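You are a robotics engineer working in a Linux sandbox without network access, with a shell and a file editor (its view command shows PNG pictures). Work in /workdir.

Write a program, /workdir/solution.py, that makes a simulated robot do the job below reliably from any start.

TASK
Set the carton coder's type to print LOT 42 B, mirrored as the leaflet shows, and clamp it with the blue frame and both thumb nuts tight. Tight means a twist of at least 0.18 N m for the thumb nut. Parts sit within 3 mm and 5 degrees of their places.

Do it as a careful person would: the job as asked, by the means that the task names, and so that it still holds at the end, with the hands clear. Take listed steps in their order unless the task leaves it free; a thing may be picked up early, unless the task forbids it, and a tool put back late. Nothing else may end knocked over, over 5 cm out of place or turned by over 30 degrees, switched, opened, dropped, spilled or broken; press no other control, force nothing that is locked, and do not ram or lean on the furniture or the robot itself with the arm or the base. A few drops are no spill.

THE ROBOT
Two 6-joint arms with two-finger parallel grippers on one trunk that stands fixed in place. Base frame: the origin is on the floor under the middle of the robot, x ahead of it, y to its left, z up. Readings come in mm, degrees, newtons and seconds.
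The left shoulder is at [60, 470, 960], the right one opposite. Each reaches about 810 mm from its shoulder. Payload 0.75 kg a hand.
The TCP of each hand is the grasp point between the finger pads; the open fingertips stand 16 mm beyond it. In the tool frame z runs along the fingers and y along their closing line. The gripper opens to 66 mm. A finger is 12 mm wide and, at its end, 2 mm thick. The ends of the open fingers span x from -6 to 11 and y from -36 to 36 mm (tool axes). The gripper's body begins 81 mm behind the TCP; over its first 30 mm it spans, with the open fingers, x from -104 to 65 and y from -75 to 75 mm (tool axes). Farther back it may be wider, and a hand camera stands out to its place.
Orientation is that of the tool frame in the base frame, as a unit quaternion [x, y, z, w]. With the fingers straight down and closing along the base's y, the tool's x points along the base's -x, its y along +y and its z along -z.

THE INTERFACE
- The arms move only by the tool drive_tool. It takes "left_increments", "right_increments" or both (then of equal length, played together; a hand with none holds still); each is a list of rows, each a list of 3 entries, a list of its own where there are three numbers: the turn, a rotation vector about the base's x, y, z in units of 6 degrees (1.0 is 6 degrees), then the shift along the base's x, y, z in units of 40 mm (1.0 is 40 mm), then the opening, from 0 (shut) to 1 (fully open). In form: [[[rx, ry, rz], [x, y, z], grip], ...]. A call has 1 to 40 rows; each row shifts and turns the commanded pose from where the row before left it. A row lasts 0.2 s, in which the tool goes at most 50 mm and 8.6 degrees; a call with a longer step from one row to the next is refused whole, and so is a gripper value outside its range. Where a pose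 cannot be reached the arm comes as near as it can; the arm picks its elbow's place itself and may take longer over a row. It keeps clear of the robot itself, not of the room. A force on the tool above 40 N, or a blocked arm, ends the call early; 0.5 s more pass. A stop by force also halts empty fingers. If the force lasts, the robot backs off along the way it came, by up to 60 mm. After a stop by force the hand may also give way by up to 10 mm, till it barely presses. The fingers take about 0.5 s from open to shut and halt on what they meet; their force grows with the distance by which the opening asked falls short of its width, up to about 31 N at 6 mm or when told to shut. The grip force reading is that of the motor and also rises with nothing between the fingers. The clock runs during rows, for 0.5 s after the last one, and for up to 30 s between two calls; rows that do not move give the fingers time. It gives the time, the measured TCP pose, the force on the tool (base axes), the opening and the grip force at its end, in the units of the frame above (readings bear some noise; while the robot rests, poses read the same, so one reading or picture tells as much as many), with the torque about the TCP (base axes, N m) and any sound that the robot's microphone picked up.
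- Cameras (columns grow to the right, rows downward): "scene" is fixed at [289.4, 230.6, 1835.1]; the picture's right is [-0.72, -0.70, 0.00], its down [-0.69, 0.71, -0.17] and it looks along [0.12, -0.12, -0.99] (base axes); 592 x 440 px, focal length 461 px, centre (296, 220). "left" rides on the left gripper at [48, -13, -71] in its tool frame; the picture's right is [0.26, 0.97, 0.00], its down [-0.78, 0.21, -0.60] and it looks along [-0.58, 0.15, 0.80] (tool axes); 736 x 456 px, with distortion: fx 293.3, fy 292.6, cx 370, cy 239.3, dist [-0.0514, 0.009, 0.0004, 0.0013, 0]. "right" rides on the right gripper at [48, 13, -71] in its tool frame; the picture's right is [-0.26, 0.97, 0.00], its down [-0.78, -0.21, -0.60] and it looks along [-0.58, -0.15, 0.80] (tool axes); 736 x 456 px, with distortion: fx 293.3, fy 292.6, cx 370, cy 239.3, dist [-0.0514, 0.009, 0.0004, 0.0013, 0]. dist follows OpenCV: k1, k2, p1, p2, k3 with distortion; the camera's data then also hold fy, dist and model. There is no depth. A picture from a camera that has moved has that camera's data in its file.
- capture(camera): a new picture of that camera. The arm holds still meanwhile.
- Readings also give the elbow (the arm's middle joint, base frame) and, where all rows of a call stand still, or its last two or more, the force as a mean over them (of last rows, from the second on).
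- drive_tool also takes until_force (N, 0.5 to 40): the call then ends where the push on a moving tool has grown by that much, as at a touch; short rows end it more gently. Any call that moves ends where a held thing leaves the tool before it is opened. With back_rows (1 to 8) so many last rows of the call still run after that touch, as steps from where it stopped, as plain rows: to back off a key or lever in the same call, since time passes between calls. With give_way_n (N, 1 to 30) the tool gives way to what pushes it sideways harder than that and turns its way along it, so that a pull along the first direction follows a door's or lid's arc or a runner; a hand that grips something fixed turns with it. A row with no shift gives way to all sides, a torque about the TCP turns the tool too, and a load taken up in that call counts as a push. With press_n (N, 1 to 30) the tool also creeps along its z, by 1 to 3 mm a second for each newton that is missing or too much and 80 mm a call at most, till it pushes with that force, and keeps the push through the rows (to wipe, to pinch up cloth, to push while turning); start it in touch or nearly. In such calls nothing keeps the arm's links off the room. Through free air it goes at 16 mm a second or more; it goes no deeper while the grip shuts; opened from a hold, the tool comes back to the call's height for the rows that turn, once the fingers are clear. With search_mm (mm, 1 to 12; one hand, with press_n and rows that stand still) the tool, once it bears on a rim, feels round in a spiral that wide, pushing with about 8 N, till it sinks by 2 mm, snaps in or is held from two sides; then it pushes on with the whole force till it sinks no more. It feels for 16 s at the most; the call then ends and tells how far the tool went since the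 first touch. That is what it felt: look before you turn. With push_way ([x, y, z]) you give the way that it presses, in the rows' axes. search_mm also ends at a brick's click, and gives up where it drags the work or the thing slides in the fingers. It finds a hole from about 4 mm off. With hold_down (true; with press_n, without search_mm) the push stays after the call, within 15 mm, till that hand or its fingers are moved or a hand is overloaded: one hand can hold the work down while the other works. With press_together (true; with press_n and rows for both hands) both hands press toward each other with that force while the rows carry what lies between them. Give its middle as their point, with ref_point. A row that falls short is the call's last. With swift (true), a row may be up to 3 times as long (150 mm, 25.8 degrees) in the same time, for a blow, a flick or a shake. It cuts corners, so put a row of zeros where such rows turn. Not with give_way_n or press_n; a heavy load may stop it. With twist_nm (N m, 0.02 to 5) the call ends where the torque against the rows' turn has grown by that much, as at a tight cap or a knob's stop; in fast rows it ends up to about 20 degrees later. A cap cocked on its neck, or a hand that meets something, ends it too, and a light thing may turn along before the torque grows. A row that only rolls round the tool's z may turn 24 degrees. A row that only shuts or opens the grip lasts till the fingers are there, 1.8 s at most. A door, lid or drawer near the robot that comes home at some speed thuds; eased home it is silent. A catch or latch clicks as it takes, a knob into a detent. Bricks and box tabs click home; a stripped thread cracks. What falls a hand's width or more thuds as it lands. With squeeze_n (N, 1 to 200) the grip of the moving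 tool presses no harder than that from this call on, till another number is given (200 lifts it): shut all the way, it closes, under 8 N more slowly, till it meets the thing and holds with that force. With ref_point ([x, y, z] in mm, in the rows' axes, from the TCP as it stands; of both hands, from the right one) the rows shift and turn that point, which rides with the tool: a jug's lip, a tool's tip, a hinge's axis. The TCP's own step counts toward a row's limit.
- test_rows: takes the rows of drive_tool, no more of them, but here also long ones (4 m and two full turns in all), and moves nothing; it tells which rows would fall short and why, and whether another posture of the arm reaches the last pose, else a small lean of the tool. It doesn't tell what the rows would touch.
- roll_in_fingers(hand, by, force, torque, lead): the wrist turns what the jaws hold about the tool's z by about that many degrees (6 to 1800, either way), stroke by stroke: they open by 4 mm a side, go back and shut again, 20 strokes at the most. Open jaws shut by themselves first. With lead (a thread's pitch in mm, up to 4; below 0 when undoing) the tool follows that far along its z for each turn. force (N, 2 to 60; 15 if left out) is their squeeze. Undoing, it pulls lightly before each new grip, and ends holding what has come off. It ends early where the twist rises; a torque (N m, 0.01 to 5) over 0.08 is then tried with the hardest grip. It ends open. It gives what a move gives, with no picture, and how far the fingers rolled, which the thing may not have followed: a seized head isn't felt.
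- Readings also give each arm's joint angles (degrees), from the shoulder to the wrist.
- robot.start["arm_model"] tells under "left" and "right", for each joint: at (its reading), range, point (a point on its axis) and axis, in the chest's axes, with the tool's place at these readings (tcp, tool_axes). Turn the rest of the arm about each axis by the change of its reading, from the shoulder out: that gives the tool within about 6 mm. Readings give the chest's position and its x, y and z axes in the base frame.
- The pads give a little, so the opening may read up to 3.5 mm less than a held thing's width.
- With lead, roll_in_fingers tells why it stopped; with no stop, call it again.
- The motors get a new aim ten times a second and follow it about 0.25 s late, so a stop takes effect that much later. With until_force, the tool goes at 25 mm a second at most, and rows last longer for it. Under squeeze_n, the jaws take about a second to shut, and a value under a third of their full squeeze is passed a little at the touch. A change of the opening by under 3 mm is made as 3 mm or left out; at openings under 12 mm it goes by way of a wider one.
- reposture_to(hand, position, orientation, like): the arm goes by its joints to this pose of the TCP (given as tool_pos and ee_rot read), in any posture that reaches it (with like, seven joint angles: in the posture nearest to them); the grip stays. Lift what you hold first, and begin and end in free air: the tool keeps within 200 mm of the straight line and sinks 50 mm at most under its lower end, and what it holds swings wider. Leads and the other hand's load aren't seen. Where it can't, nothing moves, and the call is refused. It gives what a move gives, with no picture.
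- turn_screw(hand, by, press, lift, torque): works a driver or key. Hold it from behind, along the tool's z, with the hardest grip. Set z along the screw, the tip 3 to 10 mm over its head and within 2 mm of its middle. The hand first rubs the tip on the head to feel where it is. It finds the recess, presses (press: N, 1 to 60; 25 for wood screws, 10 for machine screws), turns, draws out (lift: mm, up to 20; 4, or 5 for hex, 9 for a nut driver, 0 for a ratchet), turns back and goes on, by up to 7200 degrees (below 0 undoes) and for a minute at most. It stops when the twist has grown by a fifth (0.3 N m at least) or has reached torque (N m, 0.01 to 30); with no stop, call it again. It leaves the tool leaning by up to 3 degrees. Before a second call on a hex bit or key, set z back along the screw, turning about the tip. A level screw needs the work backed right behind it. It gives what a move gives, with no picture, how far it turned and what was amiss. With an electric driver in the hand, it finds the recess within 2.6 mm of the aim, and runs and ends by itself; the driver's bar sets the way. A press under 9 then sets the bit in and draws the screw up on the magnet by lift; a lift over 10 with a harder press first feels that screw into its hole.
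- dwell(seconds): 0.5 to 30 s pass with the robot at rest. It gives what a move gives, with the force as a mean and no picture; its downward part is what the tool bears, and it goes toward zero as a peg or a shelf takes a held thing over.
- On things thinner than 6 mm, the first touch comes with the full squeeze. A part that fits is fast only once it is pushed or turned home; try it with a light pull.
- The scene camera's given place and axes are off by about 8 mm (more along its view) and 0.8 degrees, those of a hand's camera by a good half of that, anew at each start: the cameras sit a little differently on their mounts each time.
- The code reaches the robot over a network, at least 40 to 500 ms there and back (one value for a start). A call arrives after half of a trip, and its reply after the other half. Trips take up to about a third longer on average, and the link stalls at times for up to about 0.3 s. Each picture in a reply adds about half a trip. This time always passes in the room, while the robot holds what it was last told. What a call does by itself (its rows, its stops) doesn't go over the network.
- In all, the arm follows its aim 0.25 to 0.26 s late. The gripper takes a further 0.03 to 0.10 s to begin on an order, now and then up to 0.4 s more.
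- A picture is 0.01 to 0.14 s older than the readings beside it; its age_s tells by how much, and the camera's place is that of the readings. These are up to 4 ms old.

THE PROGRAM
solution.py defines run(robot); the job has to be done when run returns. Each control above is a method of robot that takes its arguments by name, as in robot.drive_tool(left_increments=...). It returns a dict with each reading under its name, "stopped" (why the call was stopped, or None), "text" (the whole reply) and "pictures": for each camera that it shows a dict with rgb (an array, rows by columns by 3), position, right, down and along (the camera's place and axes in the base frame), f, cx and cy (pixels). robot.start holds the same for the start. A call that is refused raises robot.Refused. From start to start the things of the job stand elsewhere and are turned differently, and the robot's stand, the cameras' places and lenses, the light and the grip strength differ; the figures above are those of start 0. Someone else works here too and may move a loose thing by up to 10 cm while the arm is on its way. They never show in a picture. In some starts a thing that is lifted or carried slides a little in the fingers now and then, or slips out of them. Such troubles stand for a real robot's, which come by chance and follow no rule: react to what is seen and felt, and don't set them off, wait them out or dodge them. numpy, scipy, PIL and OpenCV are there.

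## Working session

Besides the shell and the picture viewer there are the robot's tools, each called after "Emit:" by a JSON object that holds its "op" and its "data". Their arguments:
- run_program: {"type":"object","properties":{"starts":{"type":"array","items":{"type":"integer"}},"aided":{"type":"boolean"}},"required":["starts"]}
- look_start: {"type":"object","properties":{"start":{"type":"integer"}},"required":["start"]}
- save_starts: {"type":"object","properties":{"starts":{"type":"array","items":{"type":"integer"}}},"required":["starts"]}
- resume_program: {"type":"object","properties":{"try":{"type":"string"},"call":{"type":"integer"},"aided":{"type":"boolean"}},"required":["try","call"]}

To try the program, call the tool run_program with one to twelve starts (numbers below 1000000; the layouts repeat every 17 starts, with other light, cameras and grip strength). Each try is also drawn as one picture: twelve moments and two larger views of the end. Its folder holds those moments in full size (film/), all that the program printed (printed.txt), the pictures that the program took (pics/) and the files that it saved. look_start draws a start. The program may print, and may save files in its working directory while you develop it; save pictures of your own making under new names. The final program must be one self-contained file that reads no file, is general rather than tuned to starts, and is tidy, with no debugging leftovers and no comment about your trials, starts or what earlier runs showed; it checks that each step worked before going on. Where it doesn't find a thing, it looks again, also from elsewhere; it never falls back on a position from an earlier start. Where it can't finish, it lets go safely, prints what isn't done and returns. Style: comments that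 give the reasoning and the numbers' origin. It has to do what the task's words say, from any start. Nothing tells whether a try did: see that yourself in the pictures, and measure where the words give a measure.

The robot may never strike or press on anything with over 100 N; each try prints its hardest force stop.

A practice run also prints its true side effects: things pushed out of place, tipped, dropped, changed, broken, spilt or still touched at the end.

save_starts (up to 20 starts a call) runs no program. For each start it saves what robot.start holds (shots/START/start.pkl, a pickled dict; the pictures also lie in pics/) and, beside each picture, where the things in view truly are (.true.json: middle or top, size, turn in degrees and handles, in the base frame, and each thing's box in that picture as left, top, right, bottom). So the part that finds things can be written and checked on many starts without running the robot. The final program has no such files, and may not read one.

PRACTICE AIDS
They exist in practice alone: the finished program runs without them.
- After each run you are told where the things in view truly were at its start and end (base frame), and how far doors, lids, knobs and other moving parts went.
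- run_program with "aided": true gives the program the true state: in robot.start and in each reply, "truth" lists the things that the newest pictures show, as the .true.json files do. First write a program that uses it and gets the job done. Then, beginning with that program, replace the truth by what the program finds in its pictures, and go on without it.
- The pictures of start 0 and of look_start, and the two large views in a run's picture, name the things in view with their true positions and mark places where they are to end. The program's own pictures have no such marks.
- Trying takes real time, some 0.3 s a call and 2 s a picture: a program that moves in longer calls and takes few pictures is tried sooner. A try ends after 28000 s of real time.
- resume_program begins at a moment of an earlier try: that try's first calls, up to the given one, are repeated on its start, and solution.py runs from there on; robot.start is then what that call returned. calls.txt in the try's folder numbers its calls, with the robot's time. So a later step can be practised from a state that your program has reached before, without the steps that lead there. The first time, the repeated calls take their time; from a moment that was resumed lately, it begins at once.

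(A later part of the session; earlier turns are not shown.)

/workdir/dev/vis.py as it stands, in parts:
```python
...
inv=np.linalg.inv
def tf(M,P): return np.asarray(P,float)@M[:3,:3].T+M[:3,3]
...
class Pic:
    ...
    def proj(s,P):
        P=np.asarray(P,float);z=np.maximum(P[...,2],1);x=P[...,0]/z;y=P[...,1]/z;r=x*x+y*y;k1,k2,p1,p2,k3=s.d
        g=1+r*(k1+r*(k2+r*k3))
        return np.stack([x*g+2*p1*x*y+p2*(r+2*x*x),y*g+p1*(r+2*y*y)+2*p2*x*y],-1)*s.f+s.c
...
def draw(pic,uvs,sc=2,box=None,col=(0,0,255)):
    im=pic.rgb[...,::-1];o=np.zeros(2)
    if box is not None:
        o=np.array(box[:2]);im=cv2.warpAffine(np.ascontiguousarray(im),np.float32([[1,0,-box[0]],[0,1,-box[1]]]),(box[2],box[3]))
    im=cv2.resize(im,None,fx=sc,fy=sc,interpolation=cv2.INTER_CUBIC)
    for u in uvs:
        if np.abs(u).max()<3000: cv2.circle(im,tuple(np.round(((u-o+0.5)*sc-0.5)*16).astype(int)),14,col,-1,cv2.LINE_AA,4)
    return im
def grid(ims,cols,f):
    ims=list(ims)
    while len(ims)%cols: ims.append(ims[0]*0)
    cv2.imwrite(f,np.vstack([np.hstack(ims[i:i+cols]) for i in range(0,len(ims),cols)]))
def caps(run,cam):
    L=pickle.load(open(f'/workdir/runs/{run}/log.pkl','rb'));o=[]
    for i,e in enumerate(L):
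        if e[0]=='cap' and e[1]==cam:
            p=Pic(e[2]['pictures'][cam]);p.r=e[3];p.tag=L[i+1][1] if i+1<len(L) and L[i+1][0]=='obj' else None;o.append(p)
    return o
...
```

```bash
cd /workdir && ls . dev tmp runs && cat dev/kin.py && cat dev/vis.py && cat dev/truth.py && cat solution.py
```

```text
.:
dev
mont.py
pics
runs
shots
solution.py
start0
tmp

dev:
__pycache__
dry.py
kin.py
truth.py
vis.py

runs:
002_start1
003_start0
004_start3
005_start3
006_start23
006_start32
006_start9
007_start23
007_start32
007_start9
010_start23
010_start9

tmp:
a.png
b.png
c1.pkl
c1.py
c2.pkl
c2.py
dry
fr.py
h0.py
h1.pkl
h1.py
lst.py
r.py
scenes0.png
scenes1.png
scenes2.png
import numpy as np, pickle, time
from scipy.spatial.transform import Rotation as Rot
DOWN=np.diag([-1.,1,-1])
def Rx(a): return Rot.from_euler('x',a,degrees=True).as_matrix()
def Rz(a): return Rot.from_euler('z',a,degrees=True).as_matrix()
def Ry(a): return Rot.from_euler('y',a,degrees=True).as_matrix()
def T(R=np.eye(3),p=(0,0,0)):
    M=np.eye(4);M[:3,:3]=R;M[:3,3]=p;return M
def rv(R): return np.degrees(Rot.from_matrix(R).as_rotvec())
SH={'left':np.array([60,470,960.0]),'right':np.array([60,-470,960.0])}
L1=305.85;A1=11.25;L2=300.;L3=199.8
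# own joints: azimuth, shoulder, elbow, roll, pitch, spin (right-handed about the outward axes)
def fk(n,q):
    R=Rz(q[0]);p=SH[n]+R@Ry(q[1]+A1)@[0,0,L1]
    R=R@Ry(q[1]+q[2]);p=p+R@[0,0,L2]
    R=R@Rz(q[3])@Ry(q[4])@Rz(q[5])
    return T(R,p+R@[0,0,L3])
def ik(n,M,flip=False):
    w=M[:3,3]-L3*M[:3,2]-SH[n]
    d=np.linalg.norm(w);c=(d*d-L1*L1-L2*L2)/(2*L1*L2)
    if abs(c)>1: return None
    e=np.arccos(c)
    a=np.arctan2(np.hypot(w[0],w[1]),w[2])-np.arctan2(L2*np.sin(e),L1+L2*np.cos(e))
    q=[np.degrees(np.arctan2(w[1],w[0])),np.degrees(a)-A1,np.degrees(e)+A1]
    W=(Rz(q[0])@Ry(q[1]+q[2])).T@M[:3,:3]
    s=-1 if flip else 1
    return np.r_[q,np.degrees([np.arctan2(s*W[1,2],s*W[0,2]),s*np.arccos(W[2,2]),np.arctan2(s*W[2,1],-s*W[2,0])])]
def pose(r,n): return T(Rot.from_quat(r[n+'_ee_rot']).as_matrix(),r[n+'_tool_pos'])
def ori(az,tilt):
    "tool x at azimuth az; tilt>0 leans the fingers toward tool x (camera on top)"
    return Rz(az+180)@DOWN@Ry(tilt)
LOG=[]
class Arm:
    def __init__(s,robot,name):
        s.r=robot;s.n=name;s.last=robot.start
        s.c=T(DOWN,s.M[:3,3]);s.g=1.0
    @property
    def M(s): return pose(s.last,s.n)
    def go(s,p,R,g=None,v=40,w=8,extra=0,**k):
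        if g is not None: s.g=g
        p=np.array(p,float)
        q=ik(s.n,T(R,p))
        if q is None or q[2]<20 or abs(q[5])>174: print('SKIP',p,q);return False
        d=p-s.c[:3,3]; r=rv(R@s.c[:3,:3].T)
        n=max(1,int(np.ceil(max(np.linalg.norm(d)/v,np.linalg.norm(r)/w))))
        rows=[[list(r/n/6),list(d/n/40),s.g]]*n+[[[0,0,0],[0,0,0],s.g]]*extra
        return s.send(rows,T(R,p),**k)
    def goj(s,p,R,g=None,**k):
        if g is not None: s.g=g
        q=ik(s.n,T(R,p));q0=ik(s.n,s.c)
        if q is None or q[2]<20 or abs(q[5])>174: print('SKIP',p,q);return False
        for n in range(1,200):
            Ms=[s.c]+[fk(s.n,q0+(q-q0)*(i+1)/n) for i in range(n)]
            rows=[[list(rv(b[:3,:3]@a[:3,:3].T)/6),list((b[:3,3]-a[:3,3])/40),s.g] for a,b in zip(Ms,Ms[1:])]
            if all(np.linalg.norm(r[0])<1.4 and np.linalg.norm(r[1])<1.1 for r in rows): break
        for i in range(0,n,40): s.send(rows[i:i+40],Ms[min(n,i+40)],**k)
        return True
    def send(s,rows,M,**k):
        s.last=s.r.drive_tool(**{s.n+'_increments':rows},**k)
        s.c=M
        LOG.append(('go',s.n,M.copy(),{a:b for a,b in s.last.items() if a not in('pictures',)}))
        ex=[l for l in s.last['text'].split('\n') if not l.startswith(('left_','right_','chest','time','left joints','right joints'))]
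        print(s.n,'go',M[:3,3].round(1),'err',(s.M-M)[:3,3].round(1),rv(s.M[:3,:3]@M[:3,:3].T).round(1),s.last['stopped'],s.last[s.n+'_ft_force'],s.last[s.n+'_grip_width'],s.last[s.n+'_joint angles'],ex)
        return True
    def cap(s,cam=None):
        c=s.r.capture(camera=cam or s.n)
        LOG.append(('cap',cam or s.n,c,s.last))
        return c
def save(): pickle.dump(LOG,open('log.pkl','wb'))
from kin import *
import cv2
from scipy.optimize import least_squares
np.set_printoptions(suppress=True,precision=2,linewidth=200)
inv=np.linalg.inv
def tf(M,P): return np.asarray(P,float)@M[:3,:3].T+M[:3,3]
def ex(x): return T(Rot.from_rotvec(np.radians(x[3:6])).as_matrix(),x[:3])
def lg(M): return np.r_[M[:3,3],rv(M[:3,:3])]
class Pic:
    def __init__(s,p):
        s.rgb=p['rgb'];s.f=np.array([p['f'],p.get('fy',p['f'])]);s.c=np.array([p['cx'],p['cy']]);s.d=np.array(p.get('dist',np.zeros(5)),float)
        u,_,v=np.linalg.svd(np.array([p['right'],p['down'],p['along']]).T)
        s.C=T(u@v,p['position'])
        im=cv2.GaussianBlur(s.rgb.astype(np.float32),(0,0),0.7);s.im=im
        s.ch={'g':im.mean(2),'y':(im[...,0]+im[...,1])/2-im[...,2],'b':im[...,2]-im[...,0],'r':im[...,0].copy()}
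        s.K=np.array([[s.f[0],0,s.c[0]],[0,s.f[1],s.c[1]],[0,0,1]])
    def proj(s,P):
        P=np.asarray(P,float);z=np.maximum(P[...,2],1);x=P[...,0]/z;y=P[...,1]/z;r=x*x+y*y;k1,k2,p1,p2,k3=s.d
        g=1+r*(k1+r*(k2+r*k3))
        return np.stack([x*g+2*p1*x*y+p2*(r+2*x*x),y*g+p1*(r+2*y*y)+2*p2*x*y],-1)*s.f+s.c
    def ray(s,uv):
        n=cv2.undistortPointsIter(np.asarray(uv,float).reshape(-1,1,2),s.K,s.d,None,None,(3,30,1e-7)).reshape(-1,2)
        return np.c_[n,np.ones(len(n))]
    def back(s,uv,M,z,ax=2):
        Mi=inv(M);d=s.ray(uv)@Mi[:3,:3].T;o=Mi[:3,3]
        return o+d*((z-o[ax])/d[:,ax])[:,None]
def samp(im,uv):
    uv=np.asarray(uv,np.float32);sh=uv.shape[:-1]
    return cv2.remap(im,uv.reshape(sh[0],-1,2),None,cv2.INTER_LINEAR,borderMode=cv2.BORDER_REPLICATE).reshape(sh+im.shape[2:])
def seg(a,b,step=3,m=1.0):
    a=np.array(a,float);b=np.array(b,float);l=np.linalg.norm(b-a);n=step if step>=6 else max(2,int(l/step))
    t=np.linspace(m/l,1-m/l,n)[:,None];return a+(b-a)*t,np.tile((b-a)/l,(n,1))
def measure(pic,P,D,ch,rng,thr=3):
    "P,D camera frame; edge has the higher value on the left of D seen in the picture (ccw outline from outside = inside)"
    uv=pic.proj(P);t=pic.proj(P+0.1*D)-uv;t/=np.linalg.norm(t,axis=1)[:,None]+1e-12;n=np.c_[t[:,1],-t[:,0]]
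    s=np.arange(-rng-1,rng+1.01,0.5)
    pr=sum(samp(pic.ch[ch],uv[:,None]+n[:,None]*s[None,:,None]+k*t[:,None]) for k in(-1.5,0,1.5))/3
    g=pr[:,2:]-pr[:,:-2];s=s[1:-1]
    i=np.argmax((g*np.exp(-0.5*(s/rng)**2))[:,1:-1],1)+1;a=np.arange(len(i));g0,g1,g2=g[a,i-1],g[a,i],g[a,i+1]
    off=s[i]+0.5*np.clip(0.5*(g0-g2)/np.minimum(g0-2*g1+g2,-1e-6),-1,1)
    h,w=pic.rgb.shape[:2]
    ok=(g1>thr)&(uv[:,0]>3)&(uv[:,0]<w-4)&(uv[:,1]>3)&(uv[:,1]<h-4)&(P[:,2]>10)
    if hasattr(pic,'mask'): ok&=samp(pic.mask,uv[:,None])[:,0]==0
    return uv+n*off[:,None],n,ok
def draw(pic,uvs,sc=2,box=None,col=(0,0,255)):
    im=pic.rgb[...,::-1];o=np.zeros(2)
    if box is not None:
        o=np.array(box[:2]);im=cv2.warpAffine(np.ascontiguousarray(im),np.float32([[1,0,-box[0]],[0,1,-box[1]]]),(box[2],box[3]))
    im=cv2.resize(im,None,fx=sc,fy=sc,interpolation=cv2.INTER_CUBIC)
    for u in uvs:
        if np.abs(u).max()<3000: cv2.circle(im,tuple(np.round(((u-o+0.5)*sc-0.5)*16).astype(int)),14,col,-1,cv2.LINE_AA,4)
    return im
def grid(ims,cols,f):
    ims=list(ims)
    while len(ims)%cols: ims.append(ims[0]*0)
    cv2.imwrite(f,np.vstack([np.hstack(ims[i:i+cols]) for i in range(0,len(ims),cols)]))
def caps(run,cam):
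    L=pickle.load(open(f'/workdir/runs/{run}/log.pkl','rb'));o=[]
    for i,e in enumerate(L):
        if e[0]=='cap' and e[1]==cam:
            p=Pic(e[2]['pictures'][cam]);p.r=e[3];p.tag=L[i+1][1] if i+1<len(L) and L[i+1][0]=='obj' else None;o.append(p)
    return o
def rect(x0,x1,y0,y1,z,n=(30,12),inside=True):
    c=[(x0,y0),(x1,y0),(x1,y1),(x0,y1)];o=[]
    z=np.broadcast_to(z,4)
    for i in range(4):
        P,D=seg((*c[i],z[i]),(*c[(i+1)%4],z[i]),n[i%2],2);o.append((P,D if inside else -D))
    return np.vstack([a for a,b in o]),np.vstack([b for a,b in o])
def fit(p,M,modf,rngs,thr=6):
    for rng in rngs:
        mod=modf(inv(M)[:3,3]);ms=[measure(p,tf(M,P),D@M[:3,:3].T,ch,rng,thr) for P,D,ch in mod]
        P=np.vstack([m[0] for m in mod]);uv,n,ok=[np.concatenate(a) for a in zip(*ms)]
        s=least_squares(lambda x:np.r_[((p.proj(tf(M@ex(x),P[ok]))-uv[ok])*n[ok]).sum(1),x*0.03*rng],np.zeros(6),loss='cauchy',f_scale=max(0.4,rng/8));M=M@ex(s.x)
    return M,uv,n,ok,np.median(np.abs(s.fun)),s.jac.T@s.jac
def search(p,M,modf,R=44):
    best=(-1e9,M);G={}
    sh=np.stack(np.meshgrid(np.arange(-R,R+1,2.),np.arange(-R,R+1,2.)),-1).reshape(-1,1,2)
    for a in (-4,-2,0,2,4):
        Ma=M@T(Rz(a));sc=0
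        for P,D,ch in modf(inv(Ma)[:3,3]):
            if ch not in G:
                b=cv2.GaussianBlur(p.ch[ch],(0,0),1.8);g=np.dstack([cv2.Sobel(b,5,1,0),cv2.Sobel(b,5,0,1)])/8;G[ch]=g/(np.linalg.norm(g,axis=2)[...,None]+5)*(p.mask==0)[...,None]
            uv=p.proj(tf(Ma,P));t=p.proj(tf(Ma,P+.1*D))-uv;t/=np.linalg.norm(t,axis=1)[:,None];n=np.c_[t[:,1],-t[:,0]]
            sc=sc+(cv2.remap(G[ch],(uv+sh).astype(np.float32),None,0)*n).sum((1,2))
        i=sc.argmax()
        if sc[i]>best[0]:
            c=p.proj(Ma[:3,3]);r=p.ray([c,c+sh[i,0]]);r/=np.linalg.norm(r,axis=1)[:,None]
            best=(sc[i],T(Rot.from_rotvec(np.cross(*r)).as_matrix())@Ma)
    return best[1]
def qread(r,n):
    q=np.array(r[n+'_joint angles'])[[0,1,3,4,5,6]]
    return q*[-1,1,1,-1,1,-1] if n=='left' else q
def setmask(PS):
    med=np.percentile(np.array([p.ch['g'] for p in PS if p.tag!='g']),85,axis=0)
    mask=cv2.dilate((med<85).astype(np.uint8),np.ones((11,11)))
    for p in PS:p.mask=mask
def hmodel(cam,g=(101.85,39.95,83,21.07,22.2,0,0,4)):
    px,py,bx,by,bz,ox,oy,pz=g[:8]
    z=np.where([cam[1]<-py,cam[0]>px,cam[1]>py,cam[0]<-px],0,pz)
    return [rect(-px,px,-py,py,z,inside=False)+('r',),rect(-bx+ox,bx+ox,-by+oy,by+oy,bz)+('r',)]
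import json,glob
def things(s):
    T={}
    for c in ['scene','left','right']:
        for t in json.load(open(f'/workdir/shots/{s}/pics/000_{c}.true.json'))['things']: T[(t['name'],tuple(t['centre']))]=t
    return list(T.values())
STARTS=sorted(int(p.split('/')[-1]) for p in glob.glob('/workdir/shots/*'))
import sys;sys.path.insert(0,'/workdir/dev')
from kin import *
import kin,io,contextlib
def run(robot):
  with contextlib.redirect_stdout(open('out.txt','w')):
    L=Arm(robot,'left');R=Arm(robot,'right');rng=np.random.default_rng(1)
    park={'left':[300,480,1050],'right':[220,-480,1080]}
    for A in (L,R): A.goj(park[A.n],DOWN)
    tr={t['name']:t for t in R.cap('scene')['truth']+robot.start['truth']};LOG.append(('truth',tr))
    t=tr['type holder'];H=T(Rz(t['yaw']),t['centre'])@T(p=[-45,0,0]);h=H[:3,3]
    for A in (L,R):
        V=[];k=0
        while len(V)<26 and k<100000:
            k+=1
            Ro=ori(rng.uniform(0,360),rng.uniform(-15,40))@Rx(rng.uniform(-25,25))
            d=Ro@np.array([rng.uniform(-0.5,-0.15),rng.uniform(-0.3,0.3),0.9]);d/=np.linalg.norm(d)
            p=h-d*rng.uniform(150,260)-Ro@[48,0,-71]
            q=ik(A.n,T(Ro,p))
            if q is None or q[2]<35 or abs(q[5])>165 or q[4]<25 or q[4]>115 or p[2]<h[2]+95 : continue
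            if max((np.linalg.inv(H)@np.r_[p+Ro@v,1])[0] for v in np.array([[0,0,0],[-104,0,-110],[0,0,-200]]))>150: continue
            V.append((q[5],p,Ro))
        V.sort(key=lambda v:v[0])
        for _,p,Ro in V: A.goj(p,Ro);A.go(p,Ro);A.cap();LOG.append(('obj','h'))
        if A is R:
            t=tr['clamp frame'];c=np.array(t['centre'])
            A.goj(c+[0,0,200],ori(t['yaw']+180,0))
            for az,ti in [(180,0),(180,25),(220,0),(270,20),(270,-15),(320,0),(360,0),(360,25)]:
                Ro=ori(t['yaw']+az,ti);d=Ro@np.array([-0.25,0,0.95]);p=c+[0,0,0]-d*(140/abs(d[2]))-Ro@[48,0,-71]
                if A.goj(p,Ro): A.go(p,Ro);A.cap();LOG.append(('obj','f'))
        for g in [0.66,0.33,0,1]:
            A.goj(h+[-60,0,150],ori(180+(A.n=='right')*60-30,0),g=g);A.go(A.c[:3,3],A.c[:3,:3],extra=2);A.cap();LOG.append(('obj','g'))
        A.goj(park[A.n],DOWN)
    save()
```

View /workdir/start0/pics/000_scene.png

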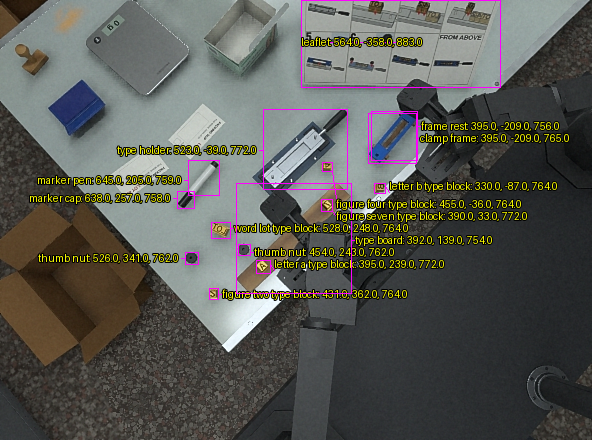

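```bash
cd /workdir && cat mont.py tmp/lst.py tmp/c2.py dev/dry.py; cat > tmp/v1.py <<'E'
import sys;sys.path.insert(0,'/workdir/dev')
from vis import *
PS=caps('005_start3','left')
print([(i,p.tag) for i,p in enumerate(PS)])
grid([p.rgb[...,::-1] for p in PS[::3]][:12],3,'tmp/a.png')
E
python3 tmp/v1.py; python3 tmp/lst.py | head -60
```

```text
import sys,cv2,numpy as np
# usage: mont.py out cols scale rot files...
out,cols,sc,rot=sys.argv[1],int(sys.argv[2]),float(sys.argv[3]),int(sys.argv[4])
ims=[]
for f in sys.argv[5:]:
    im=cv2.imread(f)
    if rot: im=im[::-1,::-1].copy()
    if ims: im=cv2.resize(im,ims[0].shape[1::-1],interpolation=cv2.INTER_CUBIC if sc>1 else cv2.INTER_AREA)
    else: im=cv2.resize(im,None,fx=sc,fy=sc,interpolation=cv2.INTER_CUBIC if sc>1 else cv2.INTER_AREA)
    cv2.putText(im,f.split('/')[-1][:-4],(3,14),0,0.5,(0,255,255),1)
    ims.append(im)
while len(ims)%cols: ims.append(np.zeros_like(ims[0]))
cv2.imwrite(out,np.vstack([np.hstack(ims[i:i+cols]) for i in range(0,len(ims),cols)]))
import json,pickle,numpy as np,cv2,sys
for s in map(int,sys.argv[1:]):
    T={}
    for c in ['scene','left','right']:
        d=json.load(open(f'shots/{s}/pics/000_{c}.true.json'))
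        for t in d['things']: T[(t['name'],tuple(t.get('centre',[0])))]=t
    st=pickle.load(open(f'shots/{s}/start.pkl','rb'))
    p=st['pictures']['scene']
    print('==',s,p['position'],p['along'],p['f'],st['left_tool_pos'],st['right_tool_pos'], st['pictures']['left']['f'])
    o=[]
    for k in sorted(T):
        t=T[k]
        if not any(w in t['name'] for w in ['four','two','letter b','lot','nut','holder','clamp']): continue
        o.append(f"{t['name'].replace(' type block','').replace('figure ','').replace('letter ','')} {[int(x) for x in t['centre']]} y{t.get('yaw')}"+(f" T{t.get('tilt')}" if t.get('tilt') else ''))
    print('   ','; '.join(o))
import sys;sys.path.insert(0,'dev')
from vis import *
out=pickle.load(open('tmp/c1.pkl','rb'))
MOUNT={'left':ex([49.15,-12.02,-70.0,-31.17,-23.97,72.38]),'right':ex([46.93,12.44,-71.38,-25.7,-33.34,100.75])}
def levers(n,q):
    R=Rz(q[0]);a2=R[:,1];p1=SH[n];p2=p1+R@Ry(q[1]+A1)@[0,0,L1]
    R=R@Ry(q[1]+q[2]);p3=p2+R@[0,0,L2];a4=R[:,2];R=R@Rz(q[3]);a5=R[:,1];R=R@Ry(q[4])@Rz(q[5])
    ms=[(1.0,(p1+p2)/2),(1.0,(p2+p3)/2),(0.5,p3),(0.9,p3+R@[-8,0,90])]
    tq=lambda a,p,k:sum(m*np.cross(c-p,[0,0,-9.81e-3])@a for m,c in ms[k:])
    return np.array([0,tq(a2,p1,0),tq(a2,p2,1),tq(a4,p3,3),tq(a5,p3,3),tq(R[:,2],p3,3)])
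mounts={}
for (s,n),(H,D) in out.items():
  for mode in (0,0,1):
    tq=[levers(n,d[0]) for d in D]
    def errs(x):
        o=[];Hh=T(p=x[18:21])@H@T(Rz(x[21]));E=MOUNT[n]@ex(x[12:18])
        for d,t in zip(D,tq):
            M=d[3]@T(p=[0,0,22.2]);M[:3,3]*=1+x[22]/100
            o.append(lg(inv(Hh@T(p=[0,0,22.2]))@fk(n,d[0]+x[:6]+mode*(x[6:12]*t+x[23:29]*np.tanh(t/0.05)*[0,0,0,1,1,1]))@E@M))
        return np.array(o)
    sg=np.r_[[3]*6,1,.3,.3,1,1,1,[5]*3,[.6]*3,.5,.5,.5,.3,3,[.5]*6]
    r=least_squares(lambda x:np.r_[(errs(x)/[.3,.3,.3,.15,.15,.1]).ravel(),x/sg],np.zeros(29),loss='soft_l1')
    x=r.x;bad=np.abs(errs(x)[:,0]-np.median(errs(x)[:,0]))>2
    if bad.any(): print('drop',np.where(bad));D=[d for d,b in zip(D,bad) if not b];continue
    print(s,n,'off',x[:6],'k',x[6:12],'mount',x[12:18],'H',x[18:],'res',errs(x).std(0))
    mounts[s,n]=(MOUNT[n]@ex(x[12:18]),x)
pickle.dump(mounts,open('tmp/c2.pkl','wb'))
import sys,os,runpy;sys.path.insert(0,'/workdir/dev')
from kin import *
from truth import *
class Fake:
    class Refused(Exception):pass
    def __init__(s,n):
        s.start=pickle.load(open(f'/workdir/shots/{n}/start.pkl','rb'));s.start['truth']=things(n);s.M={h:T(DOWN,s.start[h+'_tool_pos']) for h in SH};s.g={h:66 for h in SH}
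    def rep(s):
        r=dict(s.start)
        for h,M in s.M.items(): r[h+'_tool_pos']=list(M[:3,3]);r[h+'_ee_rot']=list(Rot.from_matrix(M[:3,:3]).as_quat());r[h+'_grip_width']=s.g[h]
        return r
    def drive_tool(s,**k):
        for h in SH:
            rows=k.get(h+'_increments',[]);assert len(rows)<=40
            for a,b,g in rows: s.M[h]=T(Rot.from_rotvec(np.radians(a)*6).as_matrix()@s.M[h][:3,:3],s.M[h][:3,3]+np.array(b)*40);s.g[h]=66*g
        return s.rep()
    def __getattr__(s,n): return lambda **k:s.rep()
f=os.path.abspath('solution.py');os.makedirs('/workdir/tmp/dry',exist_ok=True);os.chdir('/workdir/tmp/dry')
runpy.run_path(f)['run'](Fake(int(sys.argv[1])));print('dry ok')
[(0, 'b'), (1, 'b'), (2, 'b'), (3, 'b'), (4, 'b'), (5, 'b'), (6, 'b'), (7, 'b'), (8, '2'), (9, '2'), (10, '2'), (11, '2'), (12, '2'), (13, '4'), (14, '4'), (15, '4'), (16, '4'), (17, '4'), (18, 'lot'), (19, 'lot'), (20, 'lot'), (21, 'lot'), (22, 'lot'), (23, 'lot'), (24, 'lot'), (25, 'lot'), (26, 'n'), (27, 'n'), (28, 'n'), (29, 'n'), (30, 'n'), (31, 'n'), (32, 'n'), (33, 'n'), (34, '1'), (35, '1'), (36, 'a'), (37, 'a')]
```

View /workdir/tmp/a.png

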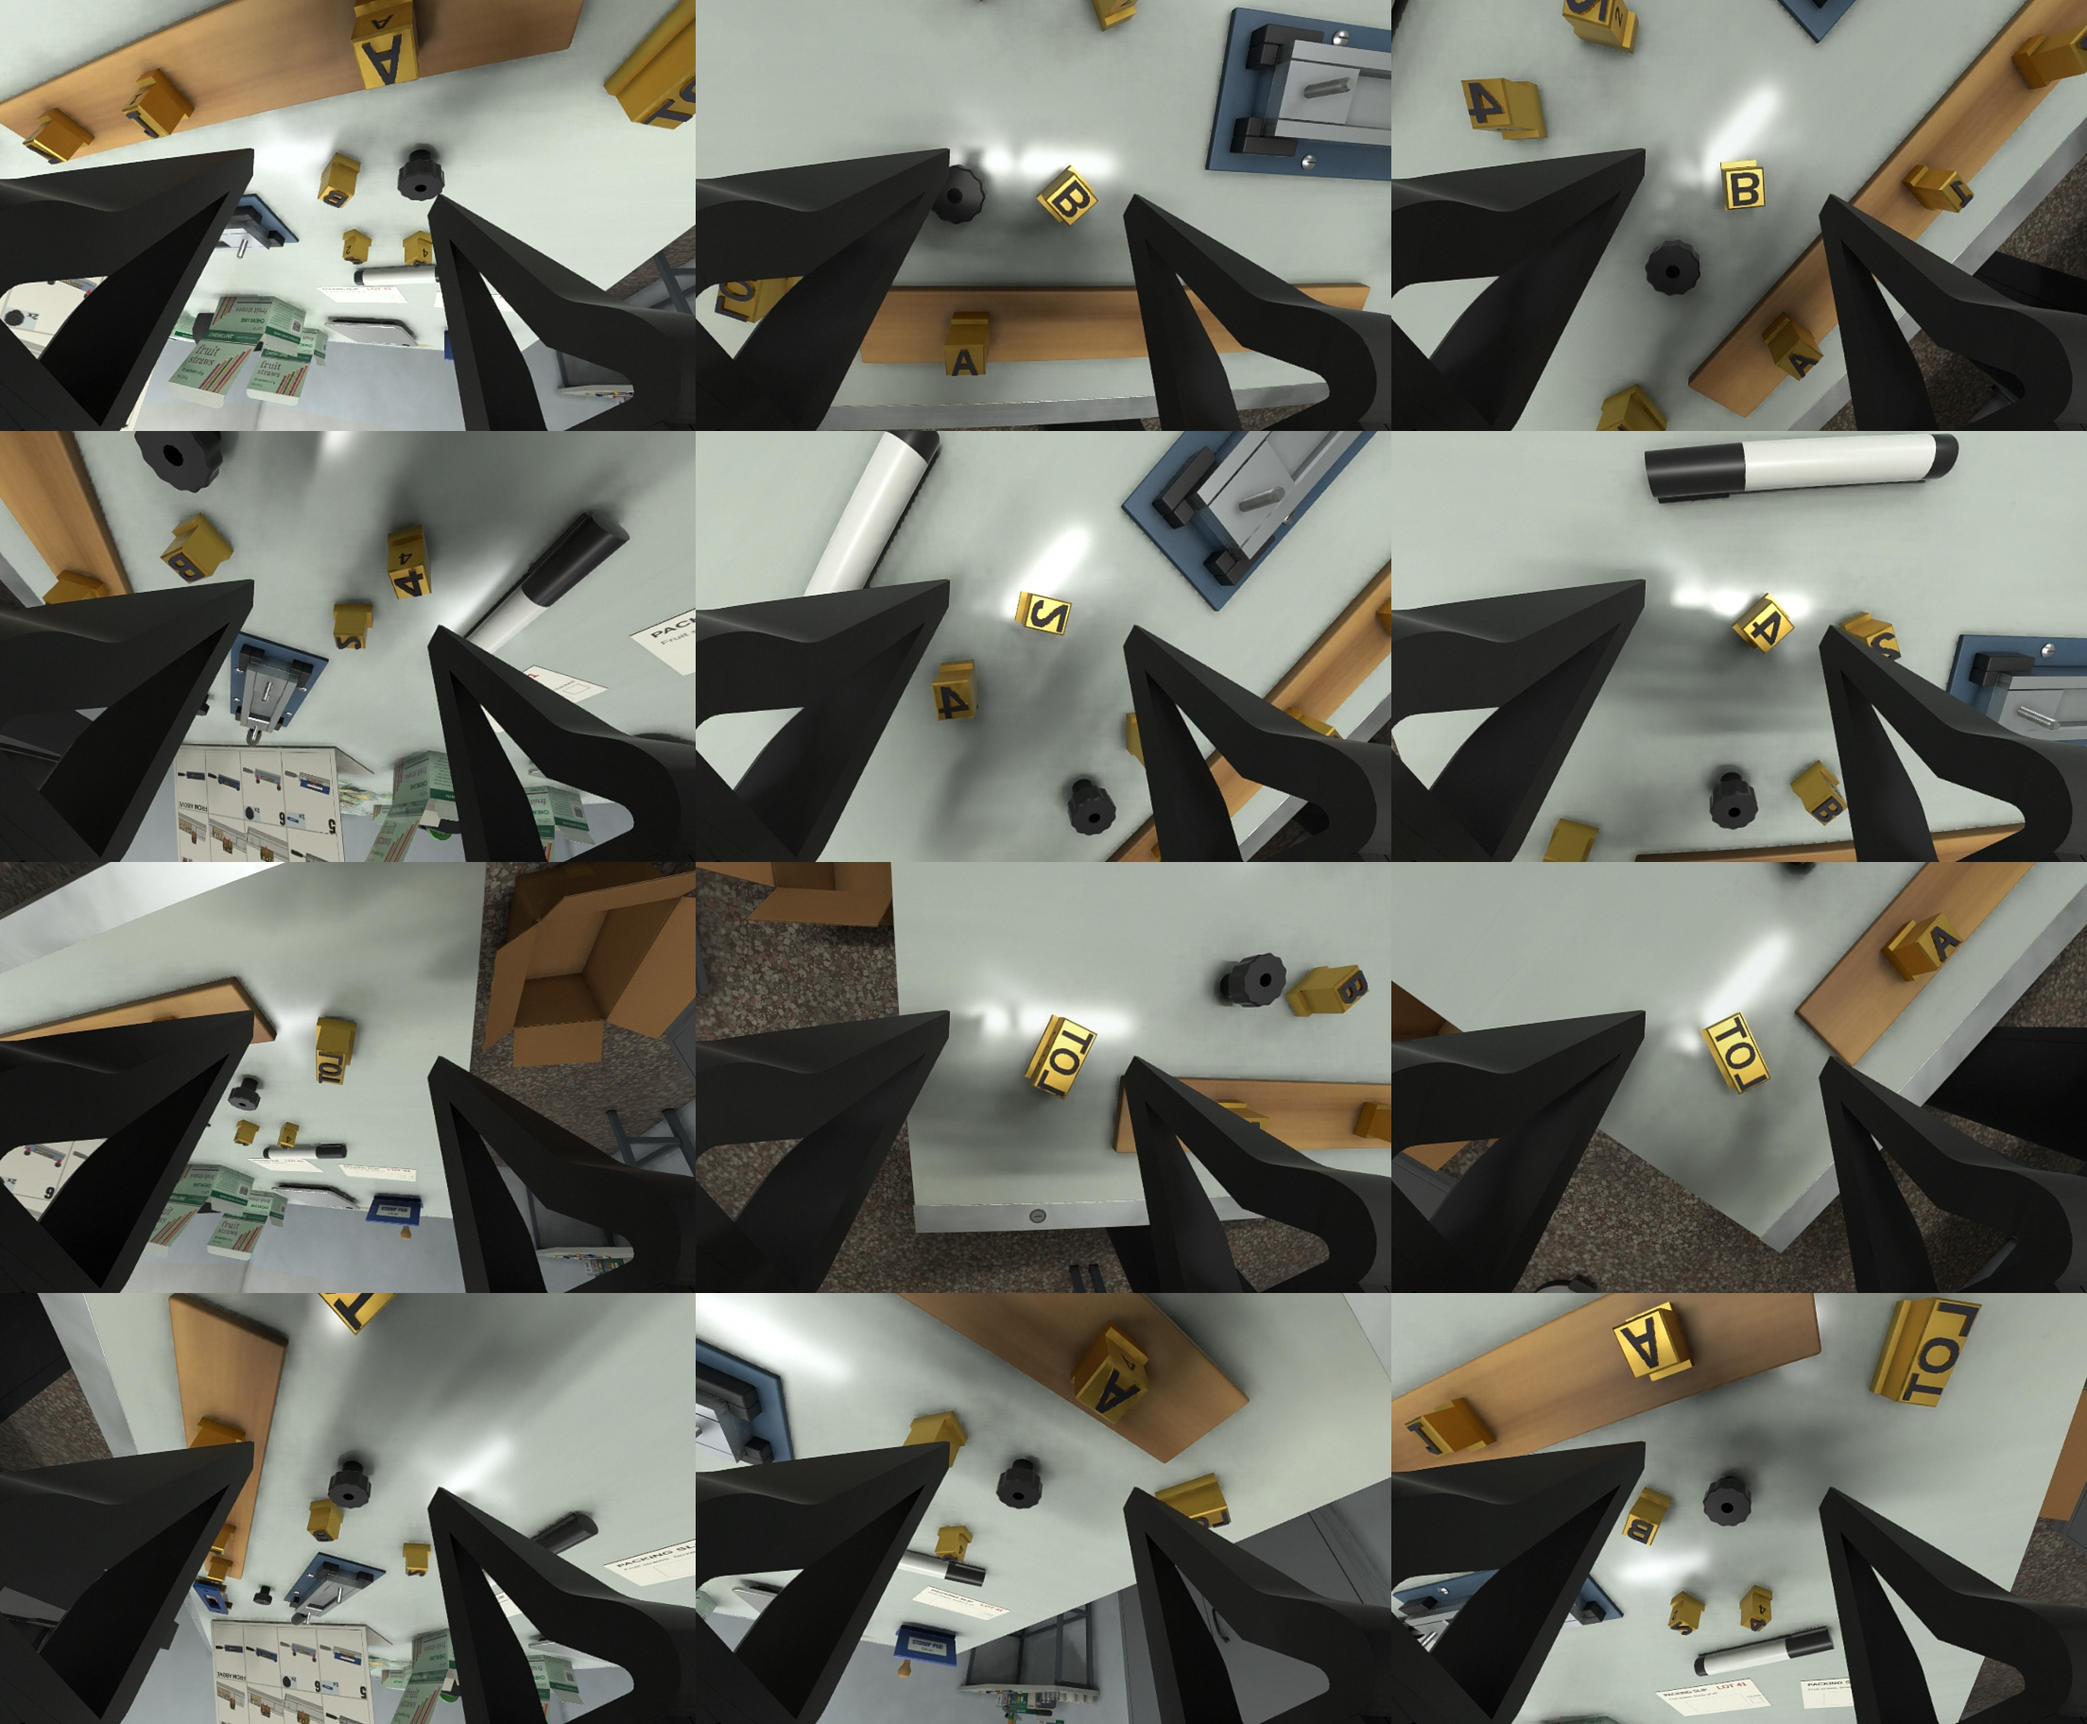

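```bash
cd /workdir && cat > tmp/v2.py <<'E'
import sys;sys.path.insert(0,'/workdir/dev')
from vis import *
mo=pickle.load(open('tmp/c2.pkl','rb'))
for k,(M,x) in mo.items(): print(k,x[:6],x[12:18])
ims=[]
for s,n in [(9,'left'),(23,'right')]:
    PS=[p for p in caps(f'010_start{s}',n) if p.tag=='g']
    E=mo[s,n][0]
    for p in (PS[3],PS[1],PS[2]):
        w=p.r[n+'_grip_width'];print(w)
        P=[[x,sg*w/2,z] for sg in(-1,1) for x in(-6,0,6) for z in (16,0,-16)]
        ims.append(draw(p,p.proj(tf(inv(E),P)),3,(240,120,260,170)))
grid([ims[i] for i in (0,3,1,4,2,5)],2,'tmp/a.png')
E
python3 tmp/v2.py
```

```text
(3, 'right') [-0.14 -0.29  0.31  0.42 -0.61  0.57] [-5.1   2.02 -5.61  0.48 -0.    0.08]
(9, 'left') [ 0.29  0.    0.01 -1.63 -1.11  1.61] [-1.81  0.19 -0.68 -0.06 -0.04  0.07]
(9, 'right') [-0.98 -0.45  0.57  2.41  0.02 -2.13] [-4.35 -0.28  6.05  0.3   0.26  0.14]
(23, 'left') [ 0.22  0.13  0.21 -0.26 -0.01  0.91] [ 2.87  5.72 -0.91  0.29  0.52  0.34]
(23, 'right') [ 0.06  0.12 -1.35  0.68 -2.1   1.96] [ 1.47  3.94  3.18 -0.27  0.51  0.43]
66.0
22.1
0.0
65.7
22.0
0.0
```

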